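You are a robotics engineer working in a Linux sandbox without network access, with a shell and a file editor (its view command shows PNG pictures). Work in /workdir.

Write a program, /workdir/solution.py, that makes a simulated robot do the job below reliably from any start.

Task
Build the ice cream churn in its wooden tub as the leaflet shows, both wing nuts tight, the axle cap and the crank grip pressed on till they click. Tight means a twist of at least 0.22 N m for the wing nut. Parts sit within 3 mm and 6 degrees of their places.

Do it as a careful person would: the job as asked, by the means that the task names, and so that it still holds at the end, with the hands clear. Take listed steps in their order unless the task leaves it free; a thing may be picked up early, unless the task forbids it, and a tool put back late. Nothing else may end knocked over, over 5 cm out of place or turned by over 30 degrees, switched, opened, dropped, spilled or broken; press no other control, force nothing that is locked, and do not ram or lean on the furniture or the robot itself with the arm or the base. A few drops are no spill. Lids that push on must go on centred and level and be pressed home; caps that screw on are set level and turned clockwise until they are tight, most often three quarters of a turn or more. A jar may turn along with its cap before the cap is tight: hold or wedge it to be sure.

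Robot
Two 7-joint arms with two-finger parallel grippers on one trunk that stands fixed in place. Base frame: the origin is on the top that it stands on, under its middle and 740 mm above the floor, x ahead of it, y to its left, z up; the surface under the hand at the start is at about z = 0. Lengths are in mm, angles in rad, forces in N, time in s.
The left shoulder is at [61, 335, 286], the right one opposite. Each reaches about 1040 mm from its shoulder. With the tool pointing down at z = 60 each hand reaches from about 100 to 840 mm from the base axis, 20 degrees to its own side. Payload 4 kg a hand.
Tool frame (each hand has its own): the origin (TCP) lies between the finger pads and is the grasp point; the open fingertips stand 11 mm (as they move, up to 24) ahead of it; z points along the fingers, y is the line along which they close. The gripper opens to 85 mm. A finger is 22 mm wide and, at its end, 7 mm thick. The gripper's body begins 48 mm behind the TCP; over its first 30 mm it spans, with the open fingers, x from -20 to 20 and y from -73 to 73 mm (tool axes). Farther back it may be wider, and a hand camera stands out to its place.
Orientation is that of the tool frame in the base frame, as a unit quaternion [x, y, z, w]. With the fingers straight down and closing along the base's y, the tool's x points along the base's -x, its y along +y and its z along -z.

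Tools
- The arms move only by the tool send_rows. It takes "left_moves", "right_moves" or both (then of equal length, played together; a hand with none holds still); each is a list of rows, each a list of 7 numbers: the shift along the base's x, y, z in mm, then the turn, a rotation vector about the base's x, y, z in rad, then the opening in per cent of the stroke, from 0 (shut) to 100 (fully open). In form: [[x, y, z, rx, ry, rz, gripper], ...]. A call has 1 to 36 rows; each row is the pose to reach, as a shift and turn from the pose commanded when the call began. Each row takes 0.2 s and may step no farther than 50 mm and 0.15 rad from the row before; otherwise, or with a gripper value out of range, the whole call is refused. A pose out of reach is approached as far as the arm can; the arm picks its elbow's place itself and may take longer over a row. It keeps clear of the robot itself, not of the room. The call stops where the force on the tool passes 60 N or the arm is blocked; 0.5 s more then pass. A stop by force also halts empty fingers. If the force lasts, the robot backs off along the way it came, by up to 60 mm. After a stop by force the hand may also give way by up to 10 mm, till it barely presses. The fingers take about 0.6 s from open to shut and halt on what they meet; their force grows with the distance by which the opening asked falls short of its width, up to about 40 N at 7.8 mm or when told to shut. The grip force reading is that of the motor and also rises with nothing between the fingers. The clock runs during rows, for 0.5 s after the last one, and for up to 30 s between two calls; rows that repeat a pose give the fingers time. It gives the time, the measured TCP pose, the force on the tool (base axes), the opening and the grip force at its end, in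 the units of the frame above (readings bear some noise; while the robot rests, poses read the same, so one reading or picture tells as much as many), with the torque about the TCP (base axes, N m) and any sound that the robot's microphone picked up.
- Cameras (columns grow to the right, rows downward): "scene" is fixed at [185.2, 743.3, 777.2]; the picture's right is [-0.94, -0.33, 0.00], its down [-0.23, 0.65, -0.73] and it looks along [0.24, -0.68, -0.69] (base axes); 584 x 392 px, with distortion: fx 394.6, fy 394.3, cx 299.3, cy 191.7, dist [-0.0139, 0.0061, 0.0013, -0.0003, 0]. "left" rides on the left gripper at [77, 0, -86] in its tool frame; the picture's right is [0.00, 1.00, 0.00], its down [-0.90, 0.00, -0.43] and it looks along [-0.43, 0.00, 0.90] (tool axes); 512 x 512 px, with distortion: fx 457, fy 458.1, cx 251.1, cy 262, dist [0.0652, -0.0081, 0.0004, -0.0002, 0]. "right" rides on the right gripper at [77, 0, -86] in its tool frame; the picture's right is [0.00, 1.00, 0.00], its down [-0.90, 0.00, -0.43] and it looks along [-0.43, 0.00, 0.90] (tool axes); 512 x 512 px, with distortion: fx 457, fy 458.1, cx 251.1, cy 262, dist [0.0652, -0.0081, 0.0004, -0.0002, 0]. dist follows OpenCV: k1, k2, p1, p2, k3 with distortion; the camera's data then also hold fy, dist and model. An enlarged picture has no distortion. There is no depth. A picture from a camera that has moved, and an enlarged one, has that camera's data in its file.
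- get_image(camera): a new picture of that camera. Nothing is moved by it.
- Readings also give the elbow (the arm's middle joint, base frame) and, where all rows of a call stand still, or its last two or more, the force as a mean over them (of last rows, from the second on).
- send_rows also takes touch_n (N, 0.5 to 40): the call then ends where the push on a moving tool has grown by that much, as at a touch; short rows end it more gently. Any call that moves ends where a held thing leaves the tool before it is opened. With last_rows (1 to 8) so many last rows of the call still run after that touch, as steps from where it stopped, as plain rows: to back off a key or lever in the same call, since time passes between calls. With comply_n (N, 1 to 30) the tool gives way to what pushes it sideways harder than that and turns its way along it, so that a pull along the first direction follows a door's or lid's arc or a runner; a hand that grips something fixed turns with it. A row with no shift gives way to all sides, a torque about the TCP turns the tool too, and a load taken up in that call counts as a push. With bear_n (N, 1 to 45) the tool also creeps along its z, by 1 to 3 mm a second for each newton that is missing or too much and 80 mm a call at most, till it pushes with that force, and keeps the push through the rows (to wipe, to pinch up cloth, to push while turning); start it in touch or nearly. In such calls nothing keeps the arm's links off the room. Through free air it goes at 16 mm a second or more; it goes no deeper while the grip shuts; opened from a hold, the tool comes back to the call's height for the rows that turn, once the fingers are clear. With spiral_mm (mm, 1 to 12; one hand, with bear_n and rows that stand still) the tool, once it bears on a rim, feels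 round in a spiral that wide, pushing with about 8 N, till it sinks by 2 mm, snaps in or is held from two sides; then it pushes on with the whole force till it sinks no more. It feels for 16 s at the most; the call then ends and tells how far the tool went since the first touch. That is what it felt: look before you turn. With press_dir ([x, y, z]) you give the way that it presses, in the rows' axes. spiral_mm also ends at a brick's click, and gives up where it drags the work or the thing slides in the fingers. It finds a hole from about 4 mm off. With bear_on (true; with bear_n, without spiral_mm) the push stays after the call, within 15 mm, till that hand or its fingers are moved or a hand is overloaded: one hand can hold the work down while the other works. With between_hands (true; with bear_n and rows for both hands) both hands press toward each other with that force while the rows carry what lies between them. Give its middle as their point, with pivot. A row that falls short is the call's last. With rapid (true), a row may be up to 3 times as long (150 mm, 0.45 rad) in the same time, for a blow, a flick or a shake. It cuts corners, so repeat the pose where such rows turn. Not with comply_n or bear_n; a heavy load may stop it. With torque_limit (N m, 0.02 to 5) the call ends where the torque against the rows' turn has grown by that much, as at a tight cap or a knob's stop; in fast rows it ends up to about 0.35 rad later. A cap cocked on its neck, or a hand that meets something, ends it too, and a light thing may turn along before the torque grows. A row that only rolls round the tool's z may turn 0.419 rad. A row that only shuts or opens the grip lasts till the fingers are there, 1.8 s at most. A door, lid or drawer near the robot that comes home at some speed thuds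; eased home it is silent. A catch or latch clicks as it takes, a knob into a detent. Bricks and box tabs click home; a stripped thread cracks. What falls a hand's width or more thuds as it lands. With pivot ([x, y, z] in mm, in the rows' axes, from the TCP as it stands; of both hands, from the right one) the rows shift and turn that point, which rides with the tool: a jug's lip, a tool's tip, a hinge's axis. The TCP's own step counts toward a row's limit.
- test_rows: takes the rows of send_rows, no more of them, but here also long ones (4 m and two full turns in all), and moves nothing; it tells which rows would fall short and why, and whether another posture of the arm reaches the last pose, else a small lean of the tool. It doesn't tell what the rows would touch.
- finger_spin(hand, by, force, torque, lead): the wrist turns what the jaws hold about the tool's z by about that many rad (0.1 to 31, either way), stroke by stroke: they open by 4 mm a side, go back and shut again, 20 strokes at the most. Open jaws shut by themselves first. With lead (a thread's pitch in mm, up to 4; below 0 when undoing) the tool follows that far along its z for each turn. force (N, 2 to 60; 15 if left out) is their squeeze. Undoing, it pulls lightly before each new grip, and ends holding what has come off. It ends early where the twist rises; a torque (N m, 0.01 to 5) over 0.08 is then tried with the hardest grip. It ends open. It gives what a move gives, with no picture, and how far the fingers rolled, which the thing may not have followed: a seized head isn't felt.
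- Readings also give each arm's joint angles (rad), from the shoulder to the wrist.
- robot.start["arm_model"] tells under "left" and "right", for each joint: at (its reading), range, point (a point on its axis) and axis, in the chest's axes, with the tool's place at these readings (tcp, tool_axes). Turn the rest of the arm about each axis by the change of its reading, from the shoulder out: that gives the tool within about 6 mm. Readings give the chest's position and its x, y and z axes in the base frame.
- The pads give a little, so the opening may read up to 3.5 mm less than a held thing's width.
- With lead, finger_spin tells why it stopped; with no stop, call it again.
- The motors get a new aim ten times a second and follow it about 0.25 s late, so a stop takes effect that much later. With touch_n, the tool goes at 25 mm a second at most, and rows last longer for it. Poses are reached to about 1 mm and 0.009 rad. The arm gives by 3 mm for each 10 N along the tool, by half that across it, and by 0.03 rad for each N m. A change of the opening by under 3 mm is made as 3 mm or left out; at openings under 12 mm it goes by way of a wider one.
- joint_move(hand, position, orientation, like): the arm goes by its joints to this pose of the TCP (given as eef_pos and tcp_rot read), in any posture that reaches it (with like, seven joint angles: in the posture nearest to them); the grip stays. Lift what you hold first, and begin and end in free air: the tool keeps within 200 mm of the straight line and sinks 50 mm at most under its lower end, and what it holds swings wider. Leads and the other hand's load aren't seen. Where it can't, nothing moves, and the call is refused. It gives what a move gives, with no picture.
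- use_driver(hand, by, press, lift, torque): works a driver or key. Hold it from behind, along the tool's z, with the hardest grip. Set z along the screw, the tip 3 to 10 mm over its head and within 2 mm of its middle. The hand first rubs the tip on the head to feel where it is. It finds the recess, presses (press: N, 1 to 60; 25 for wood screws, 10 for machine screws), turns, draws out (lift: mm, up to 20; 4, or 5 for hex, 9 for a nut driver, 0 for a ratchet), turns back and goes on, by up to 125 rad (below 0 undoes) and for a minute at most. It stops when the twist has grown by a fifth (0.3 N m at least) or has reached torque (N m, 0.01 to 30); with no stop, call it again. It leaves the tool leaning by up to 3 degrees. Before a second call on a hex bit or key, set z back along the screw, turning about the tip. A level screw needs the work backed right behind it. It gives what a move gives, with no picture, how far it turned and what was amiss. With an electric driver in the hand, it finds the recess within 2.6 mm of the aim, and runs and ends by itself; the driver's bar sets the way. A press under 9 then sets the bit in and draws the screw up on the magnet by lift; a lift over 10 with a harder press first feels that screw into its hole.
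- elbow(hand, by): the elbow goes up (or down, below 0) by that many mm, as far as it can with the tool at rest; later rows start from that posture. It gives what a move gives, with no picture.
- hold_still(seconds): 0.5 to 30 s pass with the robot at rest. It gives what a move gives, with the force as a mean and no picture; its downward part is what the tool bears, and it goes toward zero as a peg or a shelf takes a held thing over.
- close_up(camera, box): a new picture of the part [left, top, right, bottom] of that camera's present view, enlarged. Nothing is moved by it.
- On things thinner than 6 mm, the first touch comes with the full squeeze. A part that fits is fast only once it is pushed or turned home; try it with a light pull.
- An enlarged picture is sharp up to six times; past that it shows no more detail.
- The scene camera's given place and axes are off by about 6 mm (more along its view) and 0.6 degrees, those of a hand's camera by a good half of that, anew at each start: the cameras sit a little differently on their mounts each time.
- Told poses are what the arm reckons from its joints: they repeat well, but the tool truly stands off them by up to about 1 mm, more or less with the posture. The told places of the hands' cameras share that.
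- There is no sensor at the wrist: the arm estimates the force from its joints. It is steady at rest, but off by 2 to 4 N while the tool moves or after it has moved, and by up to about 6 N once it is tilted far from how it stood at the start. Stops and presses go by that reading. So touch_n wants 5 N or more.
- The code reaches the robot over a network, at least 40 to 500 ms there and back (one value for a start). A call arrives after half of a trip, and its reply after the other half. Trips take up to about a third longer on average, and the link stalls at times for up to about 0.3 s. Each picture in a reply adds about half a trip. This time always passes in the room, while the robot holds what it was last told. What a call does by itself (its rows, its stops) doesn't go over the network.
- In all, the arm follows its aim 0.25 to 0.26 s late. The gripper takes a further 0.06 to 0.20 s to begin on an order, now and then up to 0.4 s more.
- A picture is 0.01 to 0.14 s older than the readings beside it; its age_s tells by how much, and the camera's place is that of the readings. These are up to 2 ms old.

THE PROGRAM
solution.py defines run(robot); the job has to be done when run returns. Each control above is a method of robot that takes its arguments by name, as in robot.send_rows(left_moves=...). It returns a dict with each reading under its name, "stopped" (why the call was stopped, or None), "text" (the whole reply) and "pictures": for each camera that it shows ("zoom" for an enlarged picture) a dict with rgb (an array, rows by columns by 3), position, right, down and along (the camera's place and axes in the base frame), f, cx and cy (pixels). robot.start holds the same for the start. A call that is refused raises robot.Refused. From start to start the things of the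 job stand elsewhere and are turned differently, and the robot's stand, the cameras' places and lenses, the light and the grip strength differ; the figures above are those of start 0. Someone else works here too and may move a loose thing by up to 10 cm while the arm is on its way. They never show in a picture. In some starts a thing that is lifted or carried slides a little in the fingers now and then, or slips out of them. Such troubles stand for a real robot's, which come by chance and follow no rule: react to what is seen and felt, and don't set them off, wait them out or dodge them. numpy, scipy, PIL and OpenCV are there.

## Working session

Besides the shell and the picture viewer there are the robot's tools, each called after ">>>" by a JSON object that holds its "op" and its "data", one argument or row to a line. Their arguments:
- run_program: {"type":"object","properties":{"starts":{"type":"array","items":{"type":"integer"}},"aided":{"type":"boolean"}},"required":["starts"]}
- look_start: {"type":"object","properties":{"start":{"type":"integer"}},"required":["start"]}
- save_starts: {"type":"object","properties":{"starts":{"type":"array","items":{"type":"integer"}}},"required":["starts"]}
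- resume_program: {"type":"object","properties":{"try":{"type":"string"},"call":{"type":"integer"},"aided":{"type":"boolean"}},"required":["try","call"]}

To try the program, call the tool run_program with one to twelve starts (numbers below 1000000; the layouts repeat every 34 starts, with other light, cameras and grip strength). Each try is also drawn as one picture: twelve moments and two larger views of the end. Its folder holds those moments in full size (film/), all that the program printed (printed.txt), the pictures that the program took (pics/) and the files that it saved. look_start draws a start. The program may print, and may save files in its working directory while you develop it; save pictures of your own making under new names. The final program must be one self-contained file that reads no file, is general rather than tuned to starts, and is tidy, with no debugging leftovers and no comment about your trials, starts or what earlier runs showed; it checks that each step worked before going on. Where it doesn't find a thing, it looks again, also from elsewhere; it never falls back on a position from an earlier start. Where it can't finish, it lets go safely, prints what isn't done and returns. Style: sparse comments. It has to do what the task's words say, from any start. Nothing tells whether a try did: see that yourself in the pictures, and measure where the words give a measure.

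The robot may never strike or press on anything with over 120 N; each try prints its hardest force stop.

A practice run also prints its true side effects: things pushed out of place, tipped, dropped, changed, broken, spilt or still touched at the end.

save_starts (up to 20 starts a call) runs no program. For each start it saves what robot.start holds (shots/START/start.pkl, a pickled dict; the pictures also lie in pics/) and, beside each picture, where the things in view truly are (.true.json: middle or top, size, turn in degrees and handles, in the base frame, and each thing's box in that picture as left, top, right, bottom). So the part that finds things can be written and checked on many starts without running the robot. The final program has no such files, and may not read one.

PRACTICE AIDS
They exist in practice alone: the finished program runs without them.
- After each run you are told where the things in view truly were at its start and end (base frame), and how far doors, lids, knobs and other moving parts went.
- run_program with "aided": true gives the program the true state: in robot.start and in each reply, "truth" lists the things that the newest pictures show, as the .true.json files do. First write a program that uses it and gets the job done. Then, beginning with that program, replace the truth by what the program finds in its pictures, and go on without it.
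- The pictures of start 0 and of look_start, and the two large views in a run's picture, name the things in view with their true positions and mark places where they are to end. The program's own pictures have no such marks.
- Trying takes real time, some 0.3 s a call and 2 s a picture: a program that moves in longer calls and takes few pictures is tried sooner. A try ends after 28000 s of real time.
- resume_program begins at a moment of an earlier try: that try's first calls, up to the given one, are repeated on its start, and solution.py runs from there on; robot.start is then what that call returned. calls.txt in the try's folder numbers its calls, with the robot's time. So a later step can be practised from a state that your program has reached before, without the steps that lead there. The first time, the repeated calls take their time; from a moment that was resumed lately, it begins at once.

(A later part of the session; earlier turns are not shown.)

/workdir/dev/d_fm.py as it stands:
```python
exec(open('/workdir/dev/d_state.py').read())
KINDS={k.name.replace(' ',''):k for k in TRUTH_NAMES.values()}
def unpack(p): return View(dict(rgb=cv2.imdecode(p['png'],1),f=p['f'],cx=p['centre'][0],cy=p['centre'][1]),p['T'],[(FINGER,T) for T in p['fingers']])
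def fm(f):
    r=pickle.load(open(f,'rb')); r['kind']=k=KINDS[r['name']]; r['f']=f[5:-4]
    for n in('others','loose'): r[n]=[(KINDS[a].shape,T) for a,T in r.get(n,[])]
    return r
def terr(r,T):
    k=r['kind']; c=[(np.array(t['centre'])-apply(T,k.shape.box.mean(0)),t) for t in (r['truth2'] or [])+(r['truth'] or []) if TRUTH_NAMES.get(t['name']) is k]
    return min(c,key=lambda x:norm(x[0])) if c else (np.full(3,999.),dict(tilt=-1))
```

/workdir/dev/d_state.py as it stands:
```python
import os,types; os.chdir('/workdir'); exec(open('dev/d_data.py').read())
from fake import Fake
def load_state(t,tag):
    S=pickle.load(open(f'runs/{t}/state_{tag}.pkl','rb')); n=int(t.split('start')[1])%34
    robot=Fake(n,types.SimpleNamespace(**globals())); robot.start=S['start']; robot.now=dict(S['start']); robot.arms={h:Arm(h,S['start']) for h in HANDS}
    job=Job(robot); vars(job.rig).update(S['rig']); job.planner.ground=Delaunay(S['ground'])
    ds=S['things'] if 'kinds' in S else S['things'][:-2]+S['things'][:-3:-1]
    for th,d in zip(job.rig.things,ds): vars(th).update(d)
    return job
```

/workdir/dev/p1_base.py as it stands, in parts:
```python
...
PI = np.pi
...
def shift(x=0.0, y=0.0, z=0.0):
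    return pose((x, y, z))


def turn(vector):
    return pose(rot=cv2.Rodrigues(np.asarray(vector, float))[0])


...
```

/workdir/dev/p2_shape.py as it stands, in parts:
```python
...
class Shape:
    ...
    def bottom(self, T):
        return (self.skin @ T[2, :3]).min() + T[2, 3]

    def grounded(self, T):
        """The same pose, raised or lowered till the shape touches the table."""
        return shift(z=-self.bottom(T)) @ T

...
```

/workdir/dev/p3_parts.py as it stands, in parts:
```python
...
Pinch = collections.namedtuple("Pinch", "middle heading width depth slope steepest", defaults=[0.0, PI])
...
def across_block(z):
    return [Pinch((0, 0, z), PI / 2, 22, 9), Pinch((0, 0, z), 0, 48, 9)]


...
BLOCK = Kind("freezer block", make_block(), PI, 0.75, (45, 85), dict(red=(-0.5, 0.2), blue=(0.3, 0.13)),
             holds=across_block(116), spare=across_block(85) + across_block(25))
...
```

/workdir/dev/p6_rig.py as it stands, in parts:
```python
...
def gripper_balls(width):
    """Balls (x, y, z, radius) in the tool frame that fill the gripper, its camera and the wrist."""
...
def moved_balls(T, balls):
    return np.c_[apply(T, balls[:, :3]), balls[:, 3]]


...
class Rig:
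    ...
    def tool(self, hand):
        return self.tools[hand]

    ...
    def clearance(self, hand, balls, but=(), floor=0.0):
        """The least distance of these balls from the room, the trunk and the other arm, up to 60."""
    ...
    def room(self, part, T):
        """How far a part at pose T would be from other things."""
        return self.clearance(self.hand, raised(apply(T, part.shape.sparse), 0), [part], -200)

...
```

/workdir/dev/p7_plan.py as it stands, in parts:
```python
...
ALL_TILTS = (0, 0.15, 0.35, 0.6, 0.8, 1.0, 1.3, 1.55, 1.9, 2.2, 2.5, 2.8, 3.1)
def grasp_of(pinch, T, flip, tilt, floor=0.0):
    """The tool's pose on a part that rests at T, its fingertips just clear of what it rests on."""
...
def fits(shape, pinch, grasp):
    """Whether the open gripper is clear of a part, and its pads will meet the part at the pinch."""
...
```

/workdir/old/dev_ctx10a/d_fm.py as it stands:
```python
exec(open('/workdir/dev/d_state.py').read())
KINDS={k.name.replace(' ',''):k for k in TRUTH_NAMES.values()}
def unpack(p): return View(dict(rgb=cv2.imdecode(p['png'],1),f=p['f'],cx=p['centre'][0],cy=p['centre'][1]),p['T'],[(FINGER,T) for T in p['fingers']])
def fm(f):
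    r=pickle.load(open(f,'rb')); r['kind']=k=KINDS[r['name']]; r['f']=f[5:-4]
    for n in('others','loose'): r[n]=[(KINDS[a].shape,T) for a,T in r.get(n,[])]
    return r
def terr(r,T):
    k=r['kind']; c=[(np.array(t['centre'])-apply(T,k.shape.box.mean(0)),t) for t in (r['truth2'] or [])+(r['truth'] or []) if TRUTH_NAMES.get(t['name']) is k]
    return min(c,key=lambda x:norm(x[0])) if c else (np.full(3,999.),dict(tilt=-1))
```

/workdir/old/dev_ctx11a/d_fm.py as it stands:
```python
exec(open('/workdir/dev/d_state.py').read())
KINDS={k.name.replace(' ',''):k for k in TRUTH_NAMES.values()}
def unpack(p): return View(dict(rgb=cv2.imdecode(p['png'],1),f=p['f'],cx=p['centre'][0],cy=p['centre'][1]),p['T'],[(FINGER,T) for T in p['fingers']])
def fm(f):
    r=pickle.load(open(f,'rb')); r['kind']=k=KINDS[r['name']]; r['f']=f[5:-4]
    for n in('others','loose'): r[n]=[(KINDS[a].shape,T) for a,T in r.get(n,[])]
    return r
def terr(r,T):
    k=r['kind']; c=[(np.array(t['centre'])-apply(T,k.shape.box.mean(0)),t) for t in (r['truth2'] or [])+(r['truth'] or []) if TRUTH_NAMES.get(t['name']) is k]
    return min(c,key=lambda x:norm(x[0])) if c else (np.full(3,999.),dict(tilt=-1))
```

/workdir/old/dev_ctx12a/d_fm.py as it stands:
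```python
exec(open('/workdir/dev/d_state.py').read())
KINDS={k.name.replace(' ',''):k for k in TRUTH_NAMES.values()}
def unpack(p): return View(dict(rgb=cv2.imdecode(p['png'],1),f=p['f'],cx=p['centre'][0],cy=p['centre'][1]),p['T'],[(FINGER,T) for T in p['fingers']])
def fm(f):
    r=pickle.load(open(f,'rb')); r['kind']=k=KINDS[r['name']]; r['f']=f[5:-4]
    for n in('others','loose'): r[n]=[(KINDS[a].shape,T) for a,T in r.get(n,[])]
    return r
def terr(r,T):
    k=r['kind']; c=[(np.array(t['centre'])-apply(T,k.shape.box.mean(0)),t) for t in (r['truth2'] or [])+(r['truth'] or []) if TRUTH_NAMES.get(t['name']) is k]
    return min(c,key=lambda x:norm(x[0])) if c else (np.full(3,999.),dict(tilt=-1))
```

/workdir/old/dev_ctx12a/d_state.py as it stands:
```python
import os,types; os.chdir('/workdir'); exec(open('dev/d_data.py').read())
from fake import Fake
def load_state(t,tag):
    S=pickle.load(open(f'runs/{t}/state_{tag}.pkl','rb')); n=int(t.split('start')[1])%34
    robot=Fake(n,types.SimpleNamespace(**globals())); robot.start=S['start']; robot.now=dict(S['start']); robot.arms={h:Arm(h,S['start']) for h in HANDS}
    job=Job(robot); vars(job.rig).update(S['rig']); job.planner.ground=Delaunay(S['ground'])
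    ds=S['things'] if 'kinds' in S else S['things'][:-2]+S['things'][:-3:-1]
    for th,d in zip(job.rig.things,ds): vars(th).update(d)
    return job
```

View /workdir/runs/043_start13/fm050.jpg

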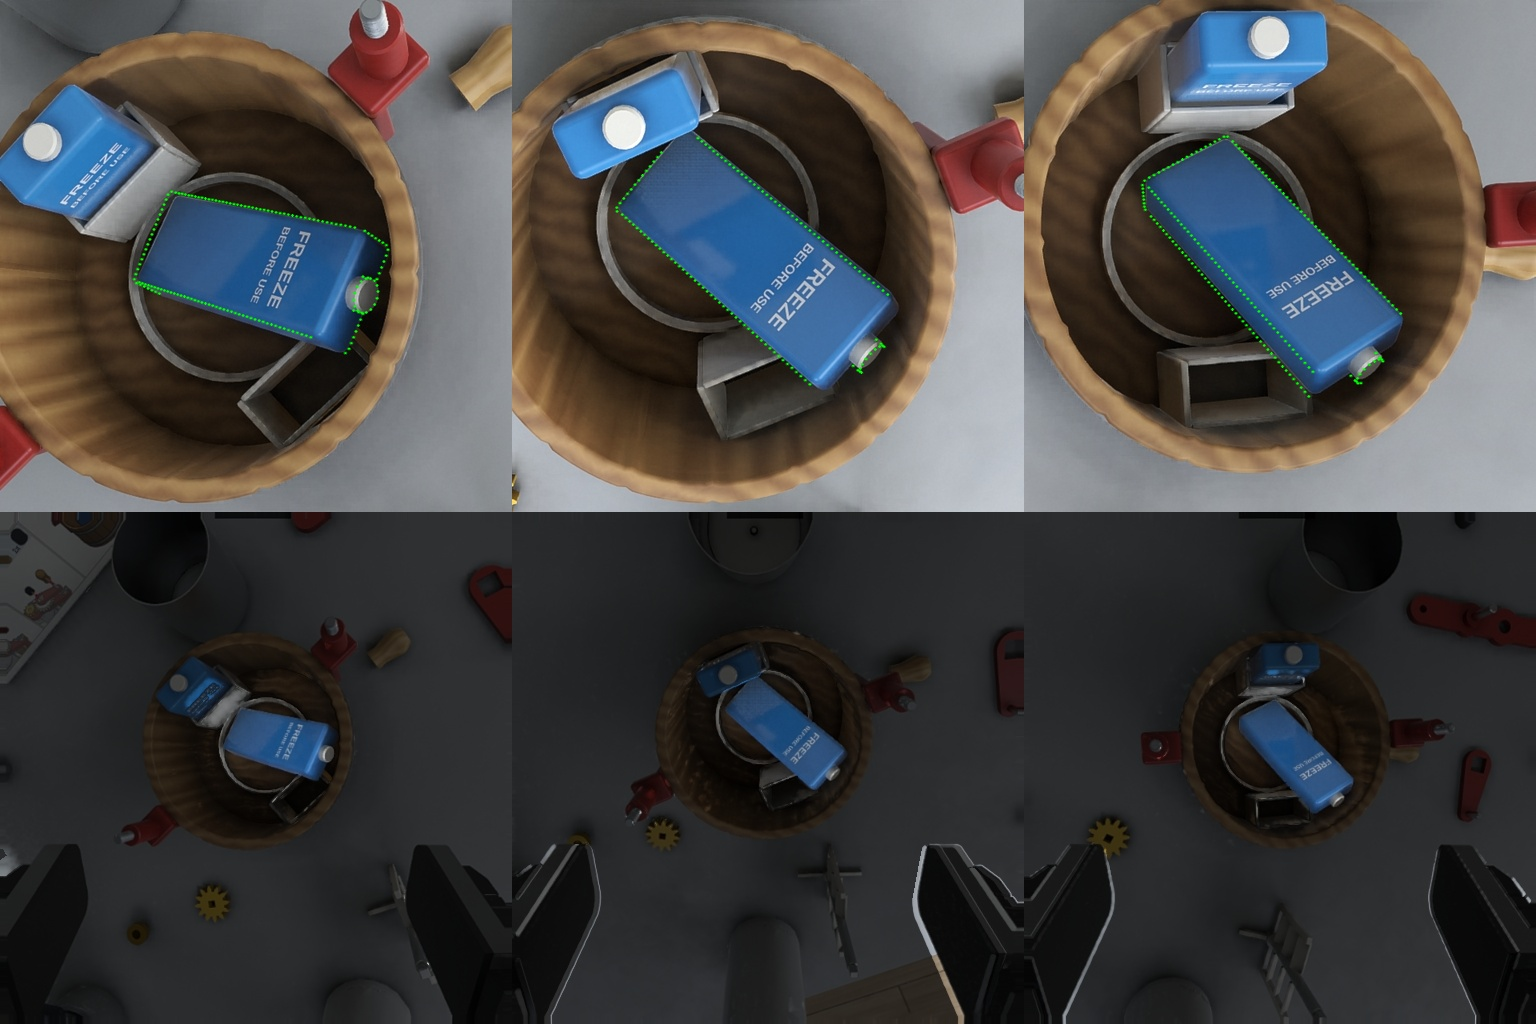

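```bash
cd /workdir; cat > /tmp/a.py <<'E'
exec(open('/workdir/dev/d_fm.py').read())
r=fm('runs/043_start13/fm050.pkl'); job=load_state('043_start13',1); rig=job.rig
part=[p for p in job.scout.parts if p.kind is BLOCK and p.seat is None][0]
part.T=T=r['F']
rig.folded={'left','right'}
for z in (116,100,85,70,55,40):
  for pin in across_block(z):
    out=[]
    for tilt in np.r_[-np.array(ALL_TILTS[:8])[:0:-1],ALL_TILTS[:8]]:
        best=-99
        for S in BLOCK.turns[:1]:
          for flip in (0,PI):
            g=grasp_of(pin,T@S,flip,tilt,BLOCK.shape.bottom(T)); tool=T@S@g
            if tool[2,2]>-0.2: continue
            for op in (pin.width+8,):
                b=moved_balls(tool,gripper_balls(round(op)))
                best=max(best,rig.clearance('right',b,[part],-60) if fits(BLOCK.shape,pin,g) else -50)
        out.append(round(best))
    print(z,pin.width,round(tool[2,1],2),out)
E
python3 /tmp/a.py
```

```text
116 22 0.81 [-99, -24, -65, -7, -5, -4, -4, -5, -4, -4, -5, -7, -65, -24, -99]
116 48 -0.14 [-27, -7, -8, -8, -9, -8, -8, -7, -8, -8, -9, -8, -8, -7, -4]
100 22 0.81 [-99, -19, -59, -11, -9, -8, -9, -9, -9, -8, -9, -11, -59, -19, -99]
100 48 -0.14 [-26, -13, -9, -13, -14, -14, -11, -14, -11, -14, -14, -13, -9, -3, -8]
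85 22 0.81 [-99, -23, -49, -13, -12, -11, -11, -12, -11, -11, -12, -13, -49, -23, -99]
85 48 -0.14 [-21, -19, -2, -6, -10, -14, -12, -14, -12, -14, -10, -6, -2, 0, -12]
70 22 0.81 [-99, -30, -37, -24, -50, -50, -50, -50, -50, -50, -50, -24, -37, -30, -99]
70 48 -0.14 [-22, -20, -3, -2, -50, -50, -50, -50, -50, -50, -50, -2, 0, -9, -19]
55 22 0.81 [-99, -33, -29, -30, -50, -50, -50, -50, -50, -50, -50, -30, -29, -33, -99]
55 48 -0.14 [-28, -13, -11, -5, -50, -50, -50, -50, -50, -50, -50, -5, -2, -12, -28]
40 22 0.81 [-99, -34, -37, -26, -50, -50, -50, -50, -50, -50, -50, -26, -37, -34, -99]
40 48 -0.14 [-36, -24, -12, -6, -50, -50, -50, -50, -50, -50, -50, -1, -6, -24, -36]
```

```bash
cd /workdir; cat dev/d_slip.py; cat /tmp/w.py; python3 -c "import mujoco" 2>&1; grep -n "WIDE" dev/p*.py | cut -c1-140; grep -l "freezer block left" runs/*/log.txt
```

```text
# ---- dev: lets each part fall once at a random moment of its way to the seat, to practise recovery
DROPPED=set(); SL=dict(left=None)
_ins=Job.insert
def insert(self,step,spin):
    rng=SL.setdefault('rng',np.random.default_rng(int(abs(self.tub.T[0,3])*1000)+globals().get('SEED',0)))
    if id(step) not in DROPPED and step.kind in globals().get('WHICH',BY_SIZE) and rng.random()<globals().get('RATE',0.6):
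        SL['left']=rng.choice(['way','way','way','way','look','over']); SL['far']=rng.choice([150,600]); SL['step']=step
    DROPPED.add(id(step))
    try: return _ins(self,step,spin)
    finally: SL['left']=None
Job.insert=insert
def let_fall(rig):
    part,hand=rig.held,rig.hand; how=SL['left']; SL['left']=None
    part.T,rig.held=rig.load,None
    rig.set_fingers(hand,min(rig.width(hand)+6,STROKE)); log('   DROP',part.name,how,show(inv(LOG['job'].tub.T)@part.T).round()); LOG['t']=LOG.get('t',0)-1
    raise Lost(f'test drop of {part.name} ({how})')
_sw=Rig.swing
def swing_(self,hand,start,goal):
    if SL['left']=='way' and self.held:
        qs=np.linspace(start,goal,40)[2:]; d=np.array([norm((apply(self.arms[hand].place(q)[0]@self.hold,self.held.shape.middle)-LOG['job'].tub.T[:3,3])[:2]) for q in qs])
        ok=(d<SL['far'])&(d>(110 if SL['far']>200 else 0))
        if ok.any() and np.ptp(d)>30:
            SL['left']='x'; _sw(self,hand,start,qs[SL['rng'].choice(np.flatnonzero(ok))]); SL['left']='way'; let_fall(self)
    return _sw(self,hand,start,goal)
Rig.swing=swing_
_tc=Job.track_churn
def track_churn(self):
    _tc(self)
    if SL['left'] in('look','way'): let_fall(self.rig)
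Job.track_churn=track_churn
_en=Job.enter
def enter(self,step,mouth,spin):
    if SL['left']=='over': let_fall(self.rig)
    _en(self,step,mouth,spin)
    if SL['left']=='mouth': let_fall(self.rig)
Job.enter=enter
_b2=Job.build
def build(self,step):
    LOG['t']=11
    try: _b2(self,step)
    except (Trouble,SystemExit) as t:
        print('FAILED',step.kind.name); log('FAILED',step.kind.name); LOG['t']=0
        if step.kind not in (NUT,BUSH,SMALL_GEAR,CAP,BLOCK,COVER): raise Trouble('stop')
        self.recover()
        for p in self.scout.parts:
            if p.kind is step.kind and p.seat is None and (p.last_seen is not None or p.T is None): self.scout.parts.remove(p); p.T=None; break
Job.build=build
def find(self,parts,_f=Scout.find):
    if len(parts)>1: return _f(self,parts)
    if not self.sweep(parts,[(apply(self.tub.T,(*at,0)),560,0) for at in NEAR_FIELDS]): raise SystemExit
Scout.find=find
_rep2=report
def report(t):
    if 'test drop' in str(t): log('!! TROUBLE',t)
    else: _rep2(t)

WHICH=(CAN,); RATE=1.0; LAST=3
Job.crank_forward=lambda self: None
Scout.find=find.__defaults__[0]
def insert(self,step,spin):
    if step.kind is CAN and not DROPPED:
        DROPPED.add(1); rig=self.rig; can=rig.held; rng=np.random.default_rng(int(abs(self.tub.T[0,3])*1000))
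        spots=self.planner.spots(can)
        for _ in range(400):
            T=flat(*spots[rng.integers(min(3,len(spots)))],rng.uniform(0,6.3),60)@turn(X*0.85)@shift(z=-64)@turn(Z*PI/2)@turn(Z*rng.choice([0,PI]))@turn(Z*PI/2)
            T=can.shape.grounded(T)
            if rig.room(can,T)>30 and rig.can_pass(rig.hand,[shift(z=z)@T@inv(rig.hold) for z in (60,8)],3): break
        rig.travel(rig.hand,shift(z=8)@T@inv(rig.hold)); SL['left']='lay'; 
        part=rig.held; part.T,rig.held=rig.load,None; rig.set_fingers(rig.hand,40); log('   DROP',show(part.T).round())
        raise Lost('test drop')
    return _ins(self,step,spin)
Job.insert=insert
_ts=Planner.to_stop; _pr=Planner.prospect
def to_stop(self,part,step,seat):
    if part.kind is CAN and lean_of(part.T)>1.3 and 'forced' not in SL: SL['forced']=part.middle; return None
    return _ts(self,part,step,seat)
def prospect(self,part,T):
    if norm(part.middle-SL.get('forced',0))<1 and (norm(apply(T,part.shape.middle)-part.middle)<80 or angle_between(T[:3,2],part.T[:3,2])<0.8): return False
    return _pr(self,part,T)
Planner.to_stop=to_stop; Planner.prospect=prospect
dev/p7_plan.py:30:WIDE, LOOSE, SLACK, ASTRIDE = 16, 8, 2, 78
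dev/p7_plan.py:40:    low = max(0.0, floor + 1.5 + 11 * abs(x) + (pinch.width + WIDE + 14) / 2 * abs(y) - height) / max(1 - y * y, 0.1)
dev/p7_plan.py:55:    balls = moved_balls(grasp, gripper_balls(round(pinch.width + WIDE)))
dev/p7_plan.py:106:                starts = [(S, grasp, self.stance(hand, [part], S @ grasp, pinch.width + WIDE, 45, 30)) for S, grasp in gr
dev/p7_plan.py:159:            stances = [self.stance(hand, [part, *along], pose(at) @ grasp, pinch.width + WIDE, 30, 10) for at in places]
dev/p9_job.py:27:        part.T, opening = plan.start, plan.width + WIDE
dev/p9_job.py:365:        self.rig.set_fingers(hand, part.kind.holds[0].width + WIDE)
runs/018_start0/log.txt
runs/018_start19/log.txt
runs/021_start0/log.txt
runs/021_start19/log.txt
runs/021_start6/log.txt
runs/023_start0/log.txt
runs/023_start12/log.txt
runs/028_start0/log.txt
runs/028_start1/log.txt
runs/030_start10/log.txt
runs/030_start11/log.txt
runs/030_start2/log.txt
runs/030_start3/log.txt
runs/030_start4/log.txt
runs/030_start9/log.txt
runs/031_start10/log.txt
runs/031_start11/log.txt
runs/031_start14/log.txt
runs/031_start2/log.txt
runs/031_start3/log.txt
runs/031_start4/log.txt
runs/031_start7/log.txt
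runs/032_start15/log.txt
runs/032_start16/log.txt
runs/032_start18/log.txt
runs/032_start19/log.txt
runs/032_start21/log.txt
runs/032_start22/log.txt
runs/032_start23/log.txt
runs/032_start24/log.txt
runs/032_start25/log.txt
runs/032_start26/log.txt
runs/034_start27/log.txt
runs/034_start29/log.txt
runs/034_start30/log.txt
runs/035_start0/log.txt
runs/035_start31/log.txt
runs/035_start33/log.txt
runs/036_start0/log.txt
runs/036_start1/log.txt
runs/036_start27/log.txt
runs/036_start29/log.txt
runs/036_start30/log.txt
runs/036_start31/log.txt
runs/036_start33/log.txt
runs/039_start12/log.txt
runs/039_start18/log.txt
runs/039_start24/log.txt
runs/039_start8/log.txt
runs/039_start9/log.txt
runs/040_start1/log.txt
runs/040_start2/log.txt
runs/040_start21/log.txt
runs/040_start26/log.txt
runs/040_start4/log.txt
runs/040_start7/log.txt
runs/041_start21/log.txt
runs/041_start4/log.txt
runs/042_start1/log.txt
runs/042_start21/log.txt
runs/042_start4/log.txt
runs/043_start13/log.txt
runs/043_start2/log.txt
runs/043_start8/log.txt
```

```bash
cd /workdir; cat dev/p8_scout.py
```

```text
# ---------------------------------------------------------------- finding things

FRONT = np.array([400.0, 0, 0])
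NEAR_FIELDS = [(-250, 170), (-250, -140), (250, -140), (250, 170)]
FAR_FIELDS = [(0, -220), (-400, 0), (0, 220), (400, 0), (-420, 280), (-420, -280), (420, -280), (420, 280), (0, 0)]
BY_SIZE = (BRIDGE, CRANK, BLOCK, CAN, COVER, SMALL_GEAR, BUSH, GRIP, LARGE_GEAR, CAP, PADDLE, NUT)
Overview = collections.namedtuple("Overview", "hand tools views loose")


class Scout:
    """Finds the tub and the parts with the hands' cameras."""

    def __init__(self, rig):
        self.rig = rig
        self.tub, self.leaflet = Thing(TUB), Thing(LEAFLET)
        self.parts = [Thing(step.kind) for step in STEPS]
        self.tub.seat = np.eye(4)
        self.calibrated = set()
        self.memory = None
        rig.things = [self.tub, self.leaflet, *self.parts]

    def stand_at(self, hand, tool):
        """Takes a hand to where it is to look from, and opens empty fingers so that they hide less."""
        self.rig.travel(hand, tool)
        if self.rig.opening[hand] < STROKE and not self.rig.held:
            self.rig.set_fingers(hand, STROKE)

    def look_from(self, hand, tool, around=None):
        self.stand_at(hand, tool)
        return self.rig.view(hand, around)

    def look_down(self, target, height, roll=0.0):
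        """Takes a camera to where it sees the target from above, and tells whether it could."""
        rig = self.rig
        hands = [rig.hand] if rig.held else [rig.hand, other(rig.hand)]
        options = sorted(itertools.product((0, 0.15, 0.35, 0.55, 0.75), hands), key=lambda o: o[0] + 0.3 * (o[1] != rig.hand))
        for back, hand in options:
            for aim in (FRONT, rig.arms[hand].root[:3, 3]):
                T = rig.vantage(hand, target + height * (Z + back * way(heading(aim - target))), target, roll)
                if rig.can_pass(hand, [T], 20):
                    self.stand_at(hand, T)
                    return True
        return False

    def find_tub(self):
        rig = self.rig
        for aside in (0, -150, 150):
            rig.travel(rig.hand, rig.vantage(rig.hand, FRONT + (0, 20, 700), FRONT + aside * Y))
            view = rig.view(rig.hand)
            free = uncovered(view, [], rig.fixed[rig.hand])
            found = [locate(view, TUB, np.eye(4), view.on_plane(uv, TUB.blob[1]), 45) for uv in patches(view, TUB, TUB.tones, free, 4)]
            score, T = max(found, key=lambda f: f[0], default=(0, None))
            if score > 0.7 * TUB.clarity:
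                self.tub.T = T
                return
        raise Trouble("the tub is not to be seen")

    def find_leaflet(self):
        """The leaflet stands behind the tub, before the wall; that tells the tub's back from its front."""
        rig = self.rig
        sides = sorted((self.tub.T, self.tub.T @ turn(Z * PI)), key=lambda T: -T[0, 1])
        for roll, T in itertools.product((0, 0.6), sides):
            look = rig.vantage(rig.hand, FRONT + (0, 20, 650), apply(T, (0, 390, 130)), roll)
            if rig.can_pass(rig.hand, [look], 20):
                rig.travel(rig.hand, look)
                rest = turn(Z * (yaw_of(T) - 0.35))
                score, found = search(rig.view(rig.hand), LEAFLET.shape, rest, 0.7, apply(T, (0, 385, 0)), 130)
                if score > 0.7 * LEAFLET.clarity:
                    self.tub.T, self.leaflet.T, rig.wall = T, found, T @ shift(y=500)
                    return
        raise Trouble("the leaflet is not to be seen")

    def move_churn(self, change):
        for thing in self.rig.things:
            if thing.seat is not None:
                thing.T = change @ thing.T

    @property
    def anchor(self):
        """What shows best where the churn is."""
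        return next((part for part in self.parts if part.kind is BRIDGE and part.seat is not None), self.tub)

    def track(self, view, least, turning=0.05):
        """Brings the churn's pose up to date if it shows clearly enough near where it was."""
        anchor = self.anchor
        others = self.rig.in_sight(anchor)
        T = refine([view], anchor.shape, anchor.T, (3, 3, 0, 0, 0, turning), 5.0, others)
        if seen := view.score(anchor.shape, T, others) > least * anchor.kind.clarity:
            self.move_churn(T @ inv(anchor.T))
        return seen

    def calibrate(self, hand):
        """Finds how the camera sits on its hand, from pictures of the tub."""
        rig, views, tools = self.rig, [], []
        if hand in self.calibrated:
            return
        centre = apply(self.tub.T, (0, 0, 80))
        outward = turn(Z * heading(centre - rig.arms[hand].root[:3, 3]))
        for roll in sorted((-1.8, 0, 1.8), key=lambda roll: roll * rig.joints(hand)[6]):
            poses = (pose(centre) @ outward @ turn(Y * (PI - lean)) @ turn(Z * (PI + roll)) @ shift(40, 0, -270)
                     for lean in (0, 0.15, 0.3, 0.5, 0.7, -0.2))
            T = next((T for T in poses if rig.can_pass(hand, [T], 20)), None)
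            if T is not None:
                rig.travel(hand, T)
                views.append(rig.view(hand))
                tools.append(rig.tool(hand))
        if len(views) < 2:
            raise Trouble("the tub can't be looked at")
        error, T = calibrate(views, tools, self.tub.T, rig.scenery(self.tub))
        rig.mount[hand] = rig.mount[hand] @ error
        self.move_churn(T @ inv(self.tub.T))
        self.calibrated.add(hand)

    def measure_tub(self):
        """Finds the churn again from above, after it may have moved."""
        rig, anchor = self.rig, self.anchor
        for roll in (0, 1.2, -1.2):
            if self.look_down(apply(self.tub.T, (0, 0, 100)), 360, roll):
                view, before = rig.view(rig.hand), anchor.T
                found = search(view, anchor.shape, turn(-Z) @ before, 2, anchor.middle, 110, rig.in_sight(*rig.things))[1]
                for guess in (before, found):
                    self.move_churn(guess @ inv(anchor.T))
                    if self.track(view, 0.7 - 0.15 * (guess is found)):
                        return
                self.move_churn(before @ inv(anchor.T))
        raise Trouble("the tub is not to be seen")

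    def confirm(self, part, poses):
        """The score and pose of a part in an enlarged picture, the best of these guesses at one place."""
        rig, kind = self.rig, part.kind
        points = np.concatenate([apply(T, kind.shape.sparse) for T in poses])
        view, others = rig.view(rig.hand, np.r_[points - 8, points + 8]), rig.scenery()
        found = [locate(view, kind, T, apply(T, kind.shape.middle), 5 + 3 * (len(poses) > 1), others, strict=True) for T in poses]
        score, T = max(((score + part.credit(T), T) for score, T in found), key=lambda f: f[0])
        return score * (1 if rig.room(part, T) > 0.5 else 0.6 * (part.last_seen is not None)), T

    def scan(self, parts):
        """Looks for these parts in the present view; one that was lost may rest in any way."""
        rig = self.rig
        view = rig.view(rig.hand)
        for part in sorted(parts, key=lambda part: BY_SIZE.index(part.kind)):
            kind, others, lost, places = part.kind, rig.scenery(), part.last_seen is not None, []
            rests = kind.rests if lost or kind is GRIP else kind.rests[:1]
            heights = [min(kind.blob[1], 0.7 * apply(rest, kind.shape.sparse)[:, 2].max()) for rest in rests]
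            radius = 4 + 0.15 * np.ptp(kind.shape.box, axis=0).max()
            free = uncovered(view, others, rig.fixed[rig.hand])
            looks = [kind.tones, kind.fallen] if lost and kind.fallen else [kind.tones]
            for uv in (uv for tones in looks for uv in patches(view, kind, tones, free, 8 if kind is NUT else 3)):
                found = [locate(view, kind, rest, view.on_plane(uv, z), radius, others) for rest, z in zip(rests, heights)]
                if found := [f for f in found if f[0] > 0.35 * kind.clarity]:
                    places.append((max(score for score, _ in found), [T for _, T in found]))
            places.sort(key=lambda place: -place[0])
            score, T = max((self.confirm(part, poses) for _, poses in places[:4]), key=lambda f: f[0], default=(0, None))
            if lost and score > 0.5 * kind.clarity and self.examine(part, apply(T, kind.shape.middle)):
                return
            if score > 0.78 * kind.clarity:
                part.place(T)

    def sweep(self, parts, fields):
        """Scans these fields of the table till all the parts are found, and tells whether they are."""
        for target, height, roll in fields:
            if self.look_down(target, height, roll):
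                self.scan([part for part in parts if part.T is None])
            if all(part.T is not None for part in parts):
                return True
        return False

    def find(self, parts):
        fields = [(apply(self.tub.T, (*at, 0)), 560, 0) for at in NEAR_FIELDS]
        fields += [(apply(self.tub.T, (*at, 0)), 450, 0.8) for at in FAR_FIELDS + NEAR_FIELDS]
        if not self.sweep(parts, fields):
            raise NotFound("not found: " + ", ".join(part.name for part in parts if part.T is None))

    def outlooks(self, centre, distance, size=0):
        """A hand, and three tool poses from which it sees a thing of this size from different sides."""
        rig, points, choices = self.rig, np.maximum(centre + size * directions(24), (-np.inf, -np.inf, 1)), []
        for hand in (rig.hand, other(rig.hand)):
            inward, options, chosen = heading(rig.arms[hand].root[:3, 3] - centre), [], []
            for lean, side in itertools.product((0.28, 0.55, 0.85), np.arange(12) * PI / 6):
                sight = unit(Z + lean * way(inward + side))
                T = rig.vantage(hand, centre + distance * sight, centre + 0.08 * distance * way(inward))
                if rig.can_pass(hand, [T], 20):
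                    seen = rig.camera_at(hand, T).sees(points, rig.scenery()).mean() if size else 1
                    options.append((seen - 0.15 * lean, sight, T))
            while options and len(chosen) < 3:
                apart = [min([0.45] + [angle_between(sight, known) for _, known, _ in chosen]) for _, sight, _ in options]
                k = np.argmax(np.add(apart, [option[0] for option in options]))
                chosen.append((options[k][0] + apart[k], *options.pop(k)[1:]))
            choices.append((sum(c[0] for c in chosen) + 0.4 * (hand == rig.hand), hand, [c[2] for c in chosen]))
        _, hand, tools = max(choices, key=lambda choice: choice[0])
        if not tools:
            raise Trouble("there is no room to look from")
        return hand, tools

    def overview(self):
        """Pictures of the churn as it is, against which a part will show that falls on it."""
        hand, tools = self.outlooks(apply(self.tub.T, (0, 0, 110)), 400)
        loose = [(*part.middle, part.shape.extent + 25) for part in self.parts if part.seat is None and part.T is not None]
        return Overview(hand, tools, [self.look_from(hand, T) for T in tools], np.reshape(loose, (-1, 4)))

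    def identify(self, part, views, centre, guesses):
        """Takes the pose that fits these pictures best, if it fits well, and tells whether it does."""
        kind, others = part.kind, self.rig.scenery()
        fits = fit_anyhow(views, kind, centre, guesses, others)
        _, score, T = max(fits, key=lambda fit: fit[0] * (1 + part.credit(fit[2]) / kind.clarity))
        if score + part.credit(T) > 0.65 * kind.clarity:
            part.place(T)
        return part.T is not None

    def examine(self, part, centre):
        """Looks from three sides for a part that may lie or lean in any way near a point on the table."""
        kind, extent, others = part.kind, part.shape.extent, self.rig.scenery()
        hand, tools = self.outlooks(centre, 240 + extent, extent / 2)
        views = [self.look_from(hand, T, centre + (1.2 * extent + 20) * directions(30)) for T in tools]
        guesses = [locate(view, kind, rest, centre, 12 + extent / 3, others)[1] for view in views[:2] for rest in kind.rests]
        return self.identify(part, views, centre, guesses)

    def search_churn(self, part, guesses):
        """Looks for a part on, in or beside the churn, where it differs from the pictures that were kept of it."""
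        (hand, tools, earlier, loose), extent = self.memory, part.shape.extent
        views = [self.look_from(hand, T) for T in tools]
        masks = [np.maximum(uncovered(view, [], loose), 1 - uncovered(view, [(TUB.shape, self.tub.T)], loose[:0]))
                 * view.changes(old) for view, old in zip(views, earlier)]
        for centre in marked_places(views, masks, self.tub.T[:3, 3], 170, extent, self.rig.scenery()):
            if norm((centre - self.tub.T[:3, 3])[:2]) > max(90, centre[2] + 10):
                self.examine(part, centre)
            else:
                close = [self.look_from(hand, T, centre + (1.1 * extent + 12) * directions(30)) for T in tools]
                for near, view, mask in zip(close, views, masks):
                    near.heed(view.as_seen_by(near, mask, centre[2]))
                self.identify(part, close, centre, guesses)
            if part.T is not None:
                return True
        return False

    def brightness_of_mouth(self, can, T):
        """A lying can has the same outline end for end, but only its mouth is dark."""
        rig, middle = self.rig, apply(T, 128 * Z)
        disc = apply(T, [(*p, 128) for r in (12, 24, 34) for p in circle(r)[::4]])
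        for lean, side, hand in itertools.product((0.8, 0.55), (0, 0.5, -0.5), (rig.hand, other(rig.hand))):
            tool = rig.vantage(hand, middle + 320 * unit(Z + lean * way(heading(T[:3, 2]) + side)), middle)
            if rig.can_pass(hand, [tool], 20) and rig.camera_at(hand, tool).sees(disc, rig.scenery(can)).mean() > 0.6:
                view = self.look_from(hand, tool)
                return np.percentile(view.pick(view.tones["bright"], view.project(disc)[None]), 10)
        return -0.55

    def find_again(self, part, guesses):
        """Looks for a part round the place where it was lost, on the churn, and then over the whole table."""
        near = apply(part.last_seen, part.shape.middle) * (1, 1, 0)
        searches = [lambda: self.sweep([part], [(near, 380, 0), (near, 380, 1.5)]), lambda: self.search_churn(part, guesses)]
        if not any(search() for search in searches[::1 if norm(near - self.tub.T[:3, 3]) > 150 else -1]):
            self.find([part])
        if part.kind is CAN and abs(part.T[2, 2]) < 0.4:
            part.T = min((part.T, part.T @ about(64 * Z, X * PI)), key=lambda T: self.brightness_of_mouth(part, T))

    def survey(self):
        self.find_tub()
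        self.find_leaflet()
        self.calibrate(self.rig.hand)
        self.find(self.parts)
```

```bash
cd /workdir; cat > /tmp/a.py <<'E'
exec(open('/workdir/dev/d_fm.py').read())
r=fm('runs/043_start13/fm050.pkl'); job=load_state('043_start13',1); rig=job.rig
part=[p for p in job.scout.parts if p.kind is BLOCK and p.seat is None][0]
first=[p for p in job.scout.parts if p.kind is BLOCK and p.seat is not None][0]
tub=job.tub.T; print((inv(tub)@first.T)[:3,3])
for p in job.scout.parts:
    if p is not part and p is not first: p.T=None
def lie(yaw,x=0,y=0,edge=0,lean=PI/2,z=None):
    T=turn(Z*yaw)@turn(Y*lean)@turn(Z*(0 if edge else PI/2))@shift(z=-65)
    T=BLOCK.shape.grounded(T); return tub@shift(x,y,23 if z is None else z)@T
cases=dict(real=r['F'],flat0=lie(0),flat0b=lie(0,10,-12),flat0c=lie(0,-8,15),flat3=lie(0.35),flat5=lie(-0.5),edge=lie(0,edge=1),edge3=lie(.4,5,-10,edge=1),wall=lie(0,15,0,lean=1.1,z=12),wall2=lie(.4,15,8,lean=1.1,z=12),pocket=lie(-PI/2,0,-15,lean=.9,z=12),onfirst=lie(PI/2,0,8,lean=.72,z=12))
rng=np.random.default_rng(0); keep=first.T
for name,T in cases.items():
  for present in (1,0):
    first.T=keep if present else None
    part.T=T; res=[]
    for z,w,tilt,slope,hd,flip in itertools.product((116,100,85,70,55,40,25),(22,48),np.arange(-1.9,1.91,.1),(0,-.2,.2),(0,),(0,PI)):
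        pin=Pinch((0,0,z),(PI/2 if w==22 else 0)+hd,w,9,slope)
        g=grasp_of(pin,T,flip,tilt,0); tool=T@g
        if tool[2,2]>-0.6 or abs(tool[2,1])>.8: continue
        b=moved_balls(tool,gripper_balls(w+10))
        c=rig.clearance('right',np.r_[b,moved_balls(tool@shift(z=-25),gripper_balls(w+10))],[part],-60)
        if c>-8 and fits(BLOCK.shape,pin,g): res.append((round(c,1),z,w,round(tilt,1),slope))
    res.sort(reverse=True)
    print(name,present,'room',round(rig.room(part,T),1),[tuple(map(float,x)) for x in res[:2]],'noslope',[tuple(map(float,x)) for x in res if x[4]==0][:1],flush=True)
E
time python3 /tmp/a.py
```

```text
[ 0. 66. 12.]
real 1 room 1.3 [(6.1, 70.0, 48.0, 1.1, -0.2), (5.9, 55.0, 48.0, 1.0, -0.2)] noslope [(0.6, 70.0, 48.0, 1.1, 0.0)]
real 0 room 1.3 [(8.1, 25.0, 48.0, -0.8, -0.2), (8.0, 25.0, 48.0, -0.9, -0.2)] noslope [(1.8, 100.0, 48.0, 1.6, 0.0)]
flat0 1 room 1.0 [(1.0, 116.0, 48.0, -1.7, 0.0), (-1.3, 25.0, 48.0, 1.6, 0.0)] noslope [(1.0, 116.0, 48.0, -1.7, 0.0)]
flat0 0 room 1.0 [(2.0, 116.0, 48.0, -1.7, 0.0), (-0.8, 116.0, 48.0, -1.8, 0.0)] noslope [(2.0, 116.0, 48.0, -1.7, 0.0)]
flat0b 1 room 1.0 [(-1.8, 116.0, 48.0, -1.8, 0.2), (-4.6, 100.0, 48.0, -1.7, 0.0)] noslope [(-4.6, 100.0, 48.0, -1.7, 0.0)]
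flat0b 0 room 1.0 [(-1.8, 116.0, 48.0, -1.8, 0.2), (-4.6, 100.0, 48.0, -1.7, 0.0)] noslope [(-4.6, 100.0, 48.0, -1.7, 0.0)]
flat0c 1 room 0.7 [(-7.2, 116.0, 48.0, -1.5, -0.2), (-7.5, 116.0, 48.0, 1.5, -0.2)] noslope []
flat0c 0 room 0.7 [(-6.4, 116.0, 48.0, -1.7, 0.0), (-6.7, 85.0, 48.0, 1.9, 0.2)] noslope [(-6.4, 116.0, 48.0, -1.7, 0.0)]
flat3 1 room 0.2 [(-2.2, 85.0, 48.0, 1.9, -0.2), (-3.3, 70.0, 48.0, 1.7, -0.2)] noslope [(-7.4, 70.0, 48.0, 1.8, 0.0)]
flat3 0 room 0.2 [(-2.2, 85.0, 48.0, 1.9, -0.2), (-2.4, 55.0, 48.0, -1.4, -0.2)] noslope [(-6.1, 70.0, 48.0, 1.7, 0.0)]
flat5 1 room 0.5 [(1.3, 55.0, 48.0, -1.4, 0.2), (-0.1, 70.0, 48.0, 1.6, 0.2)] noslope [(-3.7, 55.0, 48.0, -1.3, 0.0)]
flat5 0 room 0.5 [(1.3, 55.0, 48.0, -1.4, 0.2), (0.6, 85.0, 48.0, 1.9, 0.2)] noslope [(-3.5, 70.0, 48.0, 1.7, 0.0)]
edge 1 room 0.4 [(6.0, 100.0, 22.0, -1.6, 0.2), (5.9, 25.0, 22.0, 1.5, -0.2)] noslope [(1.6, 116.0, 22.0, -1.7, 0.0)]
edge 0 room 0.4 [(10.5, 116.0, 22.0, -1.8, 0.0), (8.8, 25.0, 22.0, 1.5, 0.0)] noslope [(10.5, 116.0, 22.0, -1.8, 0.0)]
edge3 1 room 0.4 [(5.7, 85.0, 22.0, 1.8, -0.2), (4.8, 100.0, 22.0, 1.9, -0.2)] noslope [(1.8, 85.0, 22.0, 1.9, 0.0)]
edge3 0 room 0.4 [(8.6, 100.0, 22.0, 1.9, 0.0), (8.4, 70.0, 22.0, -1.4, -0.2)] noslope [(8.6, 100.0, 22.0, 1.9, 0.0)]
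wall 1 room 0.9 [(6.6, 100.0, 48.0, -1.3, 0.2), (4.2, 100.0, 48.0, -1.2, 0.2)] noslope [(2.9, 100.0, 48.0, -1.1, 0.0)]
wall 0 room 0.9 [(11.2, 100.0, 48.0, -1.4, 0.0), (9.8, 100.0, 48.0, -1.3, 0.0)] noslope [(11.2, 100.0, 48.0, -1.4, 0.0)]
wall2 1 room 1.2 [(-0.5, 40.0, 48.0, 1.2, -0.2), (-0.6, 40.0, 48.0, 1.3, -0.2)] noslope [(-1.3, 55.0, 48.0, 1.4, 0.0)]
wall2 0 room 1.2 [(1.4, 116.0, 48.0, 1.6, 0.0), (1.4, 116.0, 48.0, -1.6, 0.0)] noslope [(1.4, 116.0, 48.0, 1.6, 0.0)]
pocket 1 room 1.5 [(19.2, 70.0, 48.0, 0.9, 0.0), (19.1, 70.0, 48.0, 1.0, 0.0)] noslope [(19.2, 70.0, 48.0, 0.9, 0.0)]
pocket 0 room 1.5 [(20.7, 70.0, 48.0, 1.1, 0.0), (20.6, 70.0, 48.0, 1.0, 0.0)] noslope [(20.7, 70.0, 48.0, 1.1, 0.0)]
onfirst 1 room 1.0 [(24.1, 70.0, 48.0, 1.0, 0.0), (23.3, 70.0, 48.0, -0.8, 0.0)] noslope [(24.1, 70.0, 48.0, 1.0, 0.0)]
onfirst 0 room 1.0 [(24.1, 70.0, 48.0, 1.0, 0.0), (23.8, 70.0, 48.0, 0.9, 0.0)] noslope [(24.1, 70.0, 48.0, 1.0, 0.0)]
real	0m17.757s
user	0m17.648s
sys	0m0.074s
```

```bash
cd /workdir; cp -r dev old/dev_ctx13a; cat dev/p1_base.py | head -154; grep -n "def fit_hold" -A32 dev/p4_view.py
```

```text
"""Builds the ice cream churn in its tub, in the order of the leaflet.

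Lengths are in mm and angles in rad; poses are 4 x 4 matrices.
"""
import collections
import contextlib
import copy
import functools
import itertools

import cv2
import numpy as np
from numpy.linalg import inv
from scipy.ndimage import gaussian_filter, median_filter
from scipy.spatial import ConvexHull, Delaunay, cKDTree
from scipy.spatial.distance import cdist
from scipy.spatial.transform import Rotation

PI = np.pi
X, Y, Z = np.eye(3)
HANDS = ("left", "right")


class Trouble(Exception):
    """A step did not work out."""


class Refused(Trouble):
    """The robot would not make a move."""


class Unclear(Trouble):
    """A picture does not show how a part sits in the fingers."""


class Lost(Trouble):
    """A part has to be found again."""


class NotFound(Trouble):
    """A part shows nowhere."""


class Missed(Lost):
    """A part is not where it seemed to be."""


class Stuck(Lost):
    """No grasp can take a part from where it seems to be."""


# ---------------------------------------------------------------- geometry

def unit(v):
    v = np.asarray(v, float)
    return v / np.maximum(np.linalg.norm(v, axis=-1, keepdims=True), 1e-12)


def norm(v):
    return float(np.linalg.norm(v))


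def wrap(angle, period=2 * PI):
    return (angle + period / 2) % period - period / 2


def pose(at=(0, 0, 0), rot=None):
    T = np.eye(4)
    T[:3, 3] = at
    if rot is not None:
        T[:3, :3] = rot
    return T


def shift(x=0.0, y=0.0, z=0.0):
    return pose((x, y, z))


def turn(vector):
    return pose(rot=cv2.Rodrigues(np.asarray(vector, float))[0])


def flat(x, y, yaw, z=0.0):
    return shift(x, y, z) @ turn(Z * yaw)


def about(point, vector):
    return pose(point) @ turn(vector) @ pose(-np.asarray(point))


def nudge(step):
    return pose(step[:3]) @ turn(step[3:])


def apply(T, points):
    return np.asarray(points, float) @ T[:3, :3].T + T[:3, 3]


def rotvec(T):
    return Rotation.from_matrix(T[:3, :3]).as_rotvec()


def heading(v):
    return float(np.arctan2(v[1], v[0]))


def yaw_of(T):
    return heading(T[:3, 0])


def lean_of(T):
    return angle_between(T[:3, 2], Z)


def way(angle):
    return np.array([np.cos(angle), np.sin(angle), 0.0])


def angle_between(a, b):
    return float(np.arctan2(norm(np.cross(a, b)), np.dot(a, b)))


def swing(a, b):
    """The shortest turn that takes direction a to b, as a rotation vector."""
    return unit(np.cross(a, b)) * angle_between(a, b)


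def directions(count):
    """Unit vectors that are spread evenly over all ways."""
    z = np.linspace(-1, 1, 2 * count + 1)[1::2]
    return np.array([np.sqrt(1 - h * h) * way(2.4 * k) + h * Z for k, h in enumerate(z)])


def circle(r, at=(0, 0), first=0.0, last=2 * PI):
    a = np.linspace(first, last, 49)
    return np.c_[at[0] + r * np.cos(a), at[1] + r * np.sin(a)]


def rectangle(width, depth, at=(0, 0)):
    return np.array([[1, -1], [1, 1], [-1, 1], [-1, -1]]) * (width / 2, depth / 2) + at


def spaced(path, step):
    """Evenly spaced points along a polyline, and its direction at each."""
    legs = np.diff(path, axis=0)
    ends = np.cumsum(np.linalg.norm(legs, axis=1))
    count = max(16, int(ends[-1] / step / 4) * 4)
    along = (np.arange(count) + 0.5) * ends[-1] / count
    k = np.searchsorted(ends, along)
    return path[k + 1] - unit(legs[k]) * (ends[k] - along)[:, None], unit(legs[k])


def raised(points, z):
    return np.c_[points, np.full(len(points), z)]
197:def fit_hold(view, shape, T, frame):
198-    """The score and pose of a held part, which may have slid or swung about the line of the pinch in this frame."""
199-    def merit(fitted):
200-        change = inv(T) @ fitted
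201-        doubt = 0.008 * norm(apply(change, shape.middle) - shape.middle) + 0.4 * norm(rotvec(change))
202-        return view.score(shape, fitted, strict=True) - min(doubt, 0.09) + 0.02 * (fitted is kept)
203-
204-    slips = itertools.product((0, -4, 4), range(0, 25, 4), (0, -0.12, 0.12, -0.25, 0.25, -0.45, 0.45, -0.7, 0.7))
205-    poses = [frame @ nudge((x, 0, z, 0, tilt, 0)) @ inv(frame) @ T for x, z, tilt in slips]
206-    poses.sort(key=lambda P: -view.score(shape, P, slack=1.2, strict=True))
207-    kept = refine([view], shape, T, IN_HAND, 2.5, frame=frame)
208-    best = max([kept] + [refine([view], shape, P, 3 * IN_HAND, 3.0, frame=frame) for P in [T, *poses[:5]]], key=merit)
209-    return view.score(shape, best), best
210-
211-
212-def pad_offset(views, tools):
213-    """Roughly how far a camera sits from its told place, going by the open fingers in its pictures."""
214-    offsets, scores = np.mgrid[-11:12, -11:12, -15:16:3].reshape(3, -1).T, 0
215-    for view, tool in zip(views, tools):
216-        uv = view.project(apply(tool, PADS.edges[:, :3]) - (offsets @ view.T[:3, :3].T)[:, None])
217-        scores += view.agreement(uv, view.trace(PADS.edges, tool)[1], 2.0).mean(1)
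218-    return offsets[scores.argmax()]
219-
220-
221-def calibrate(views, tools, T, others):
222-    """The error of a camera's mount, and the tub's pose, from several pictures of the tub and the open fingers."""
223-    count, told, frame = len(views), [view.T for view in views], pose(T[:3, 3])
224-    sigma = np.r_[ON_TABLE, [5] * 3, [0.007] * 3, [0.1] * 3 * count]
225-    state = np.r_[np.zeros(6), pad_offset(views, tools), np.zeros(3 + 3 * count)]
226-    views[1].T = told[1] @ nudge(state[6:12])
227-    T = search(views[1], TUB.shape, turn(Z * (yaw_of(T) - 0.1)), 0.2, T[:3, 3], 18, others)[1]
228-    for span in (9, 7, 5, 4, 3, 2, 1.5, 1, 0.8, 0.8):
229-        tub, blocks = frame @ nudge(state[:6]) @ inv(frame) @ T, []
```

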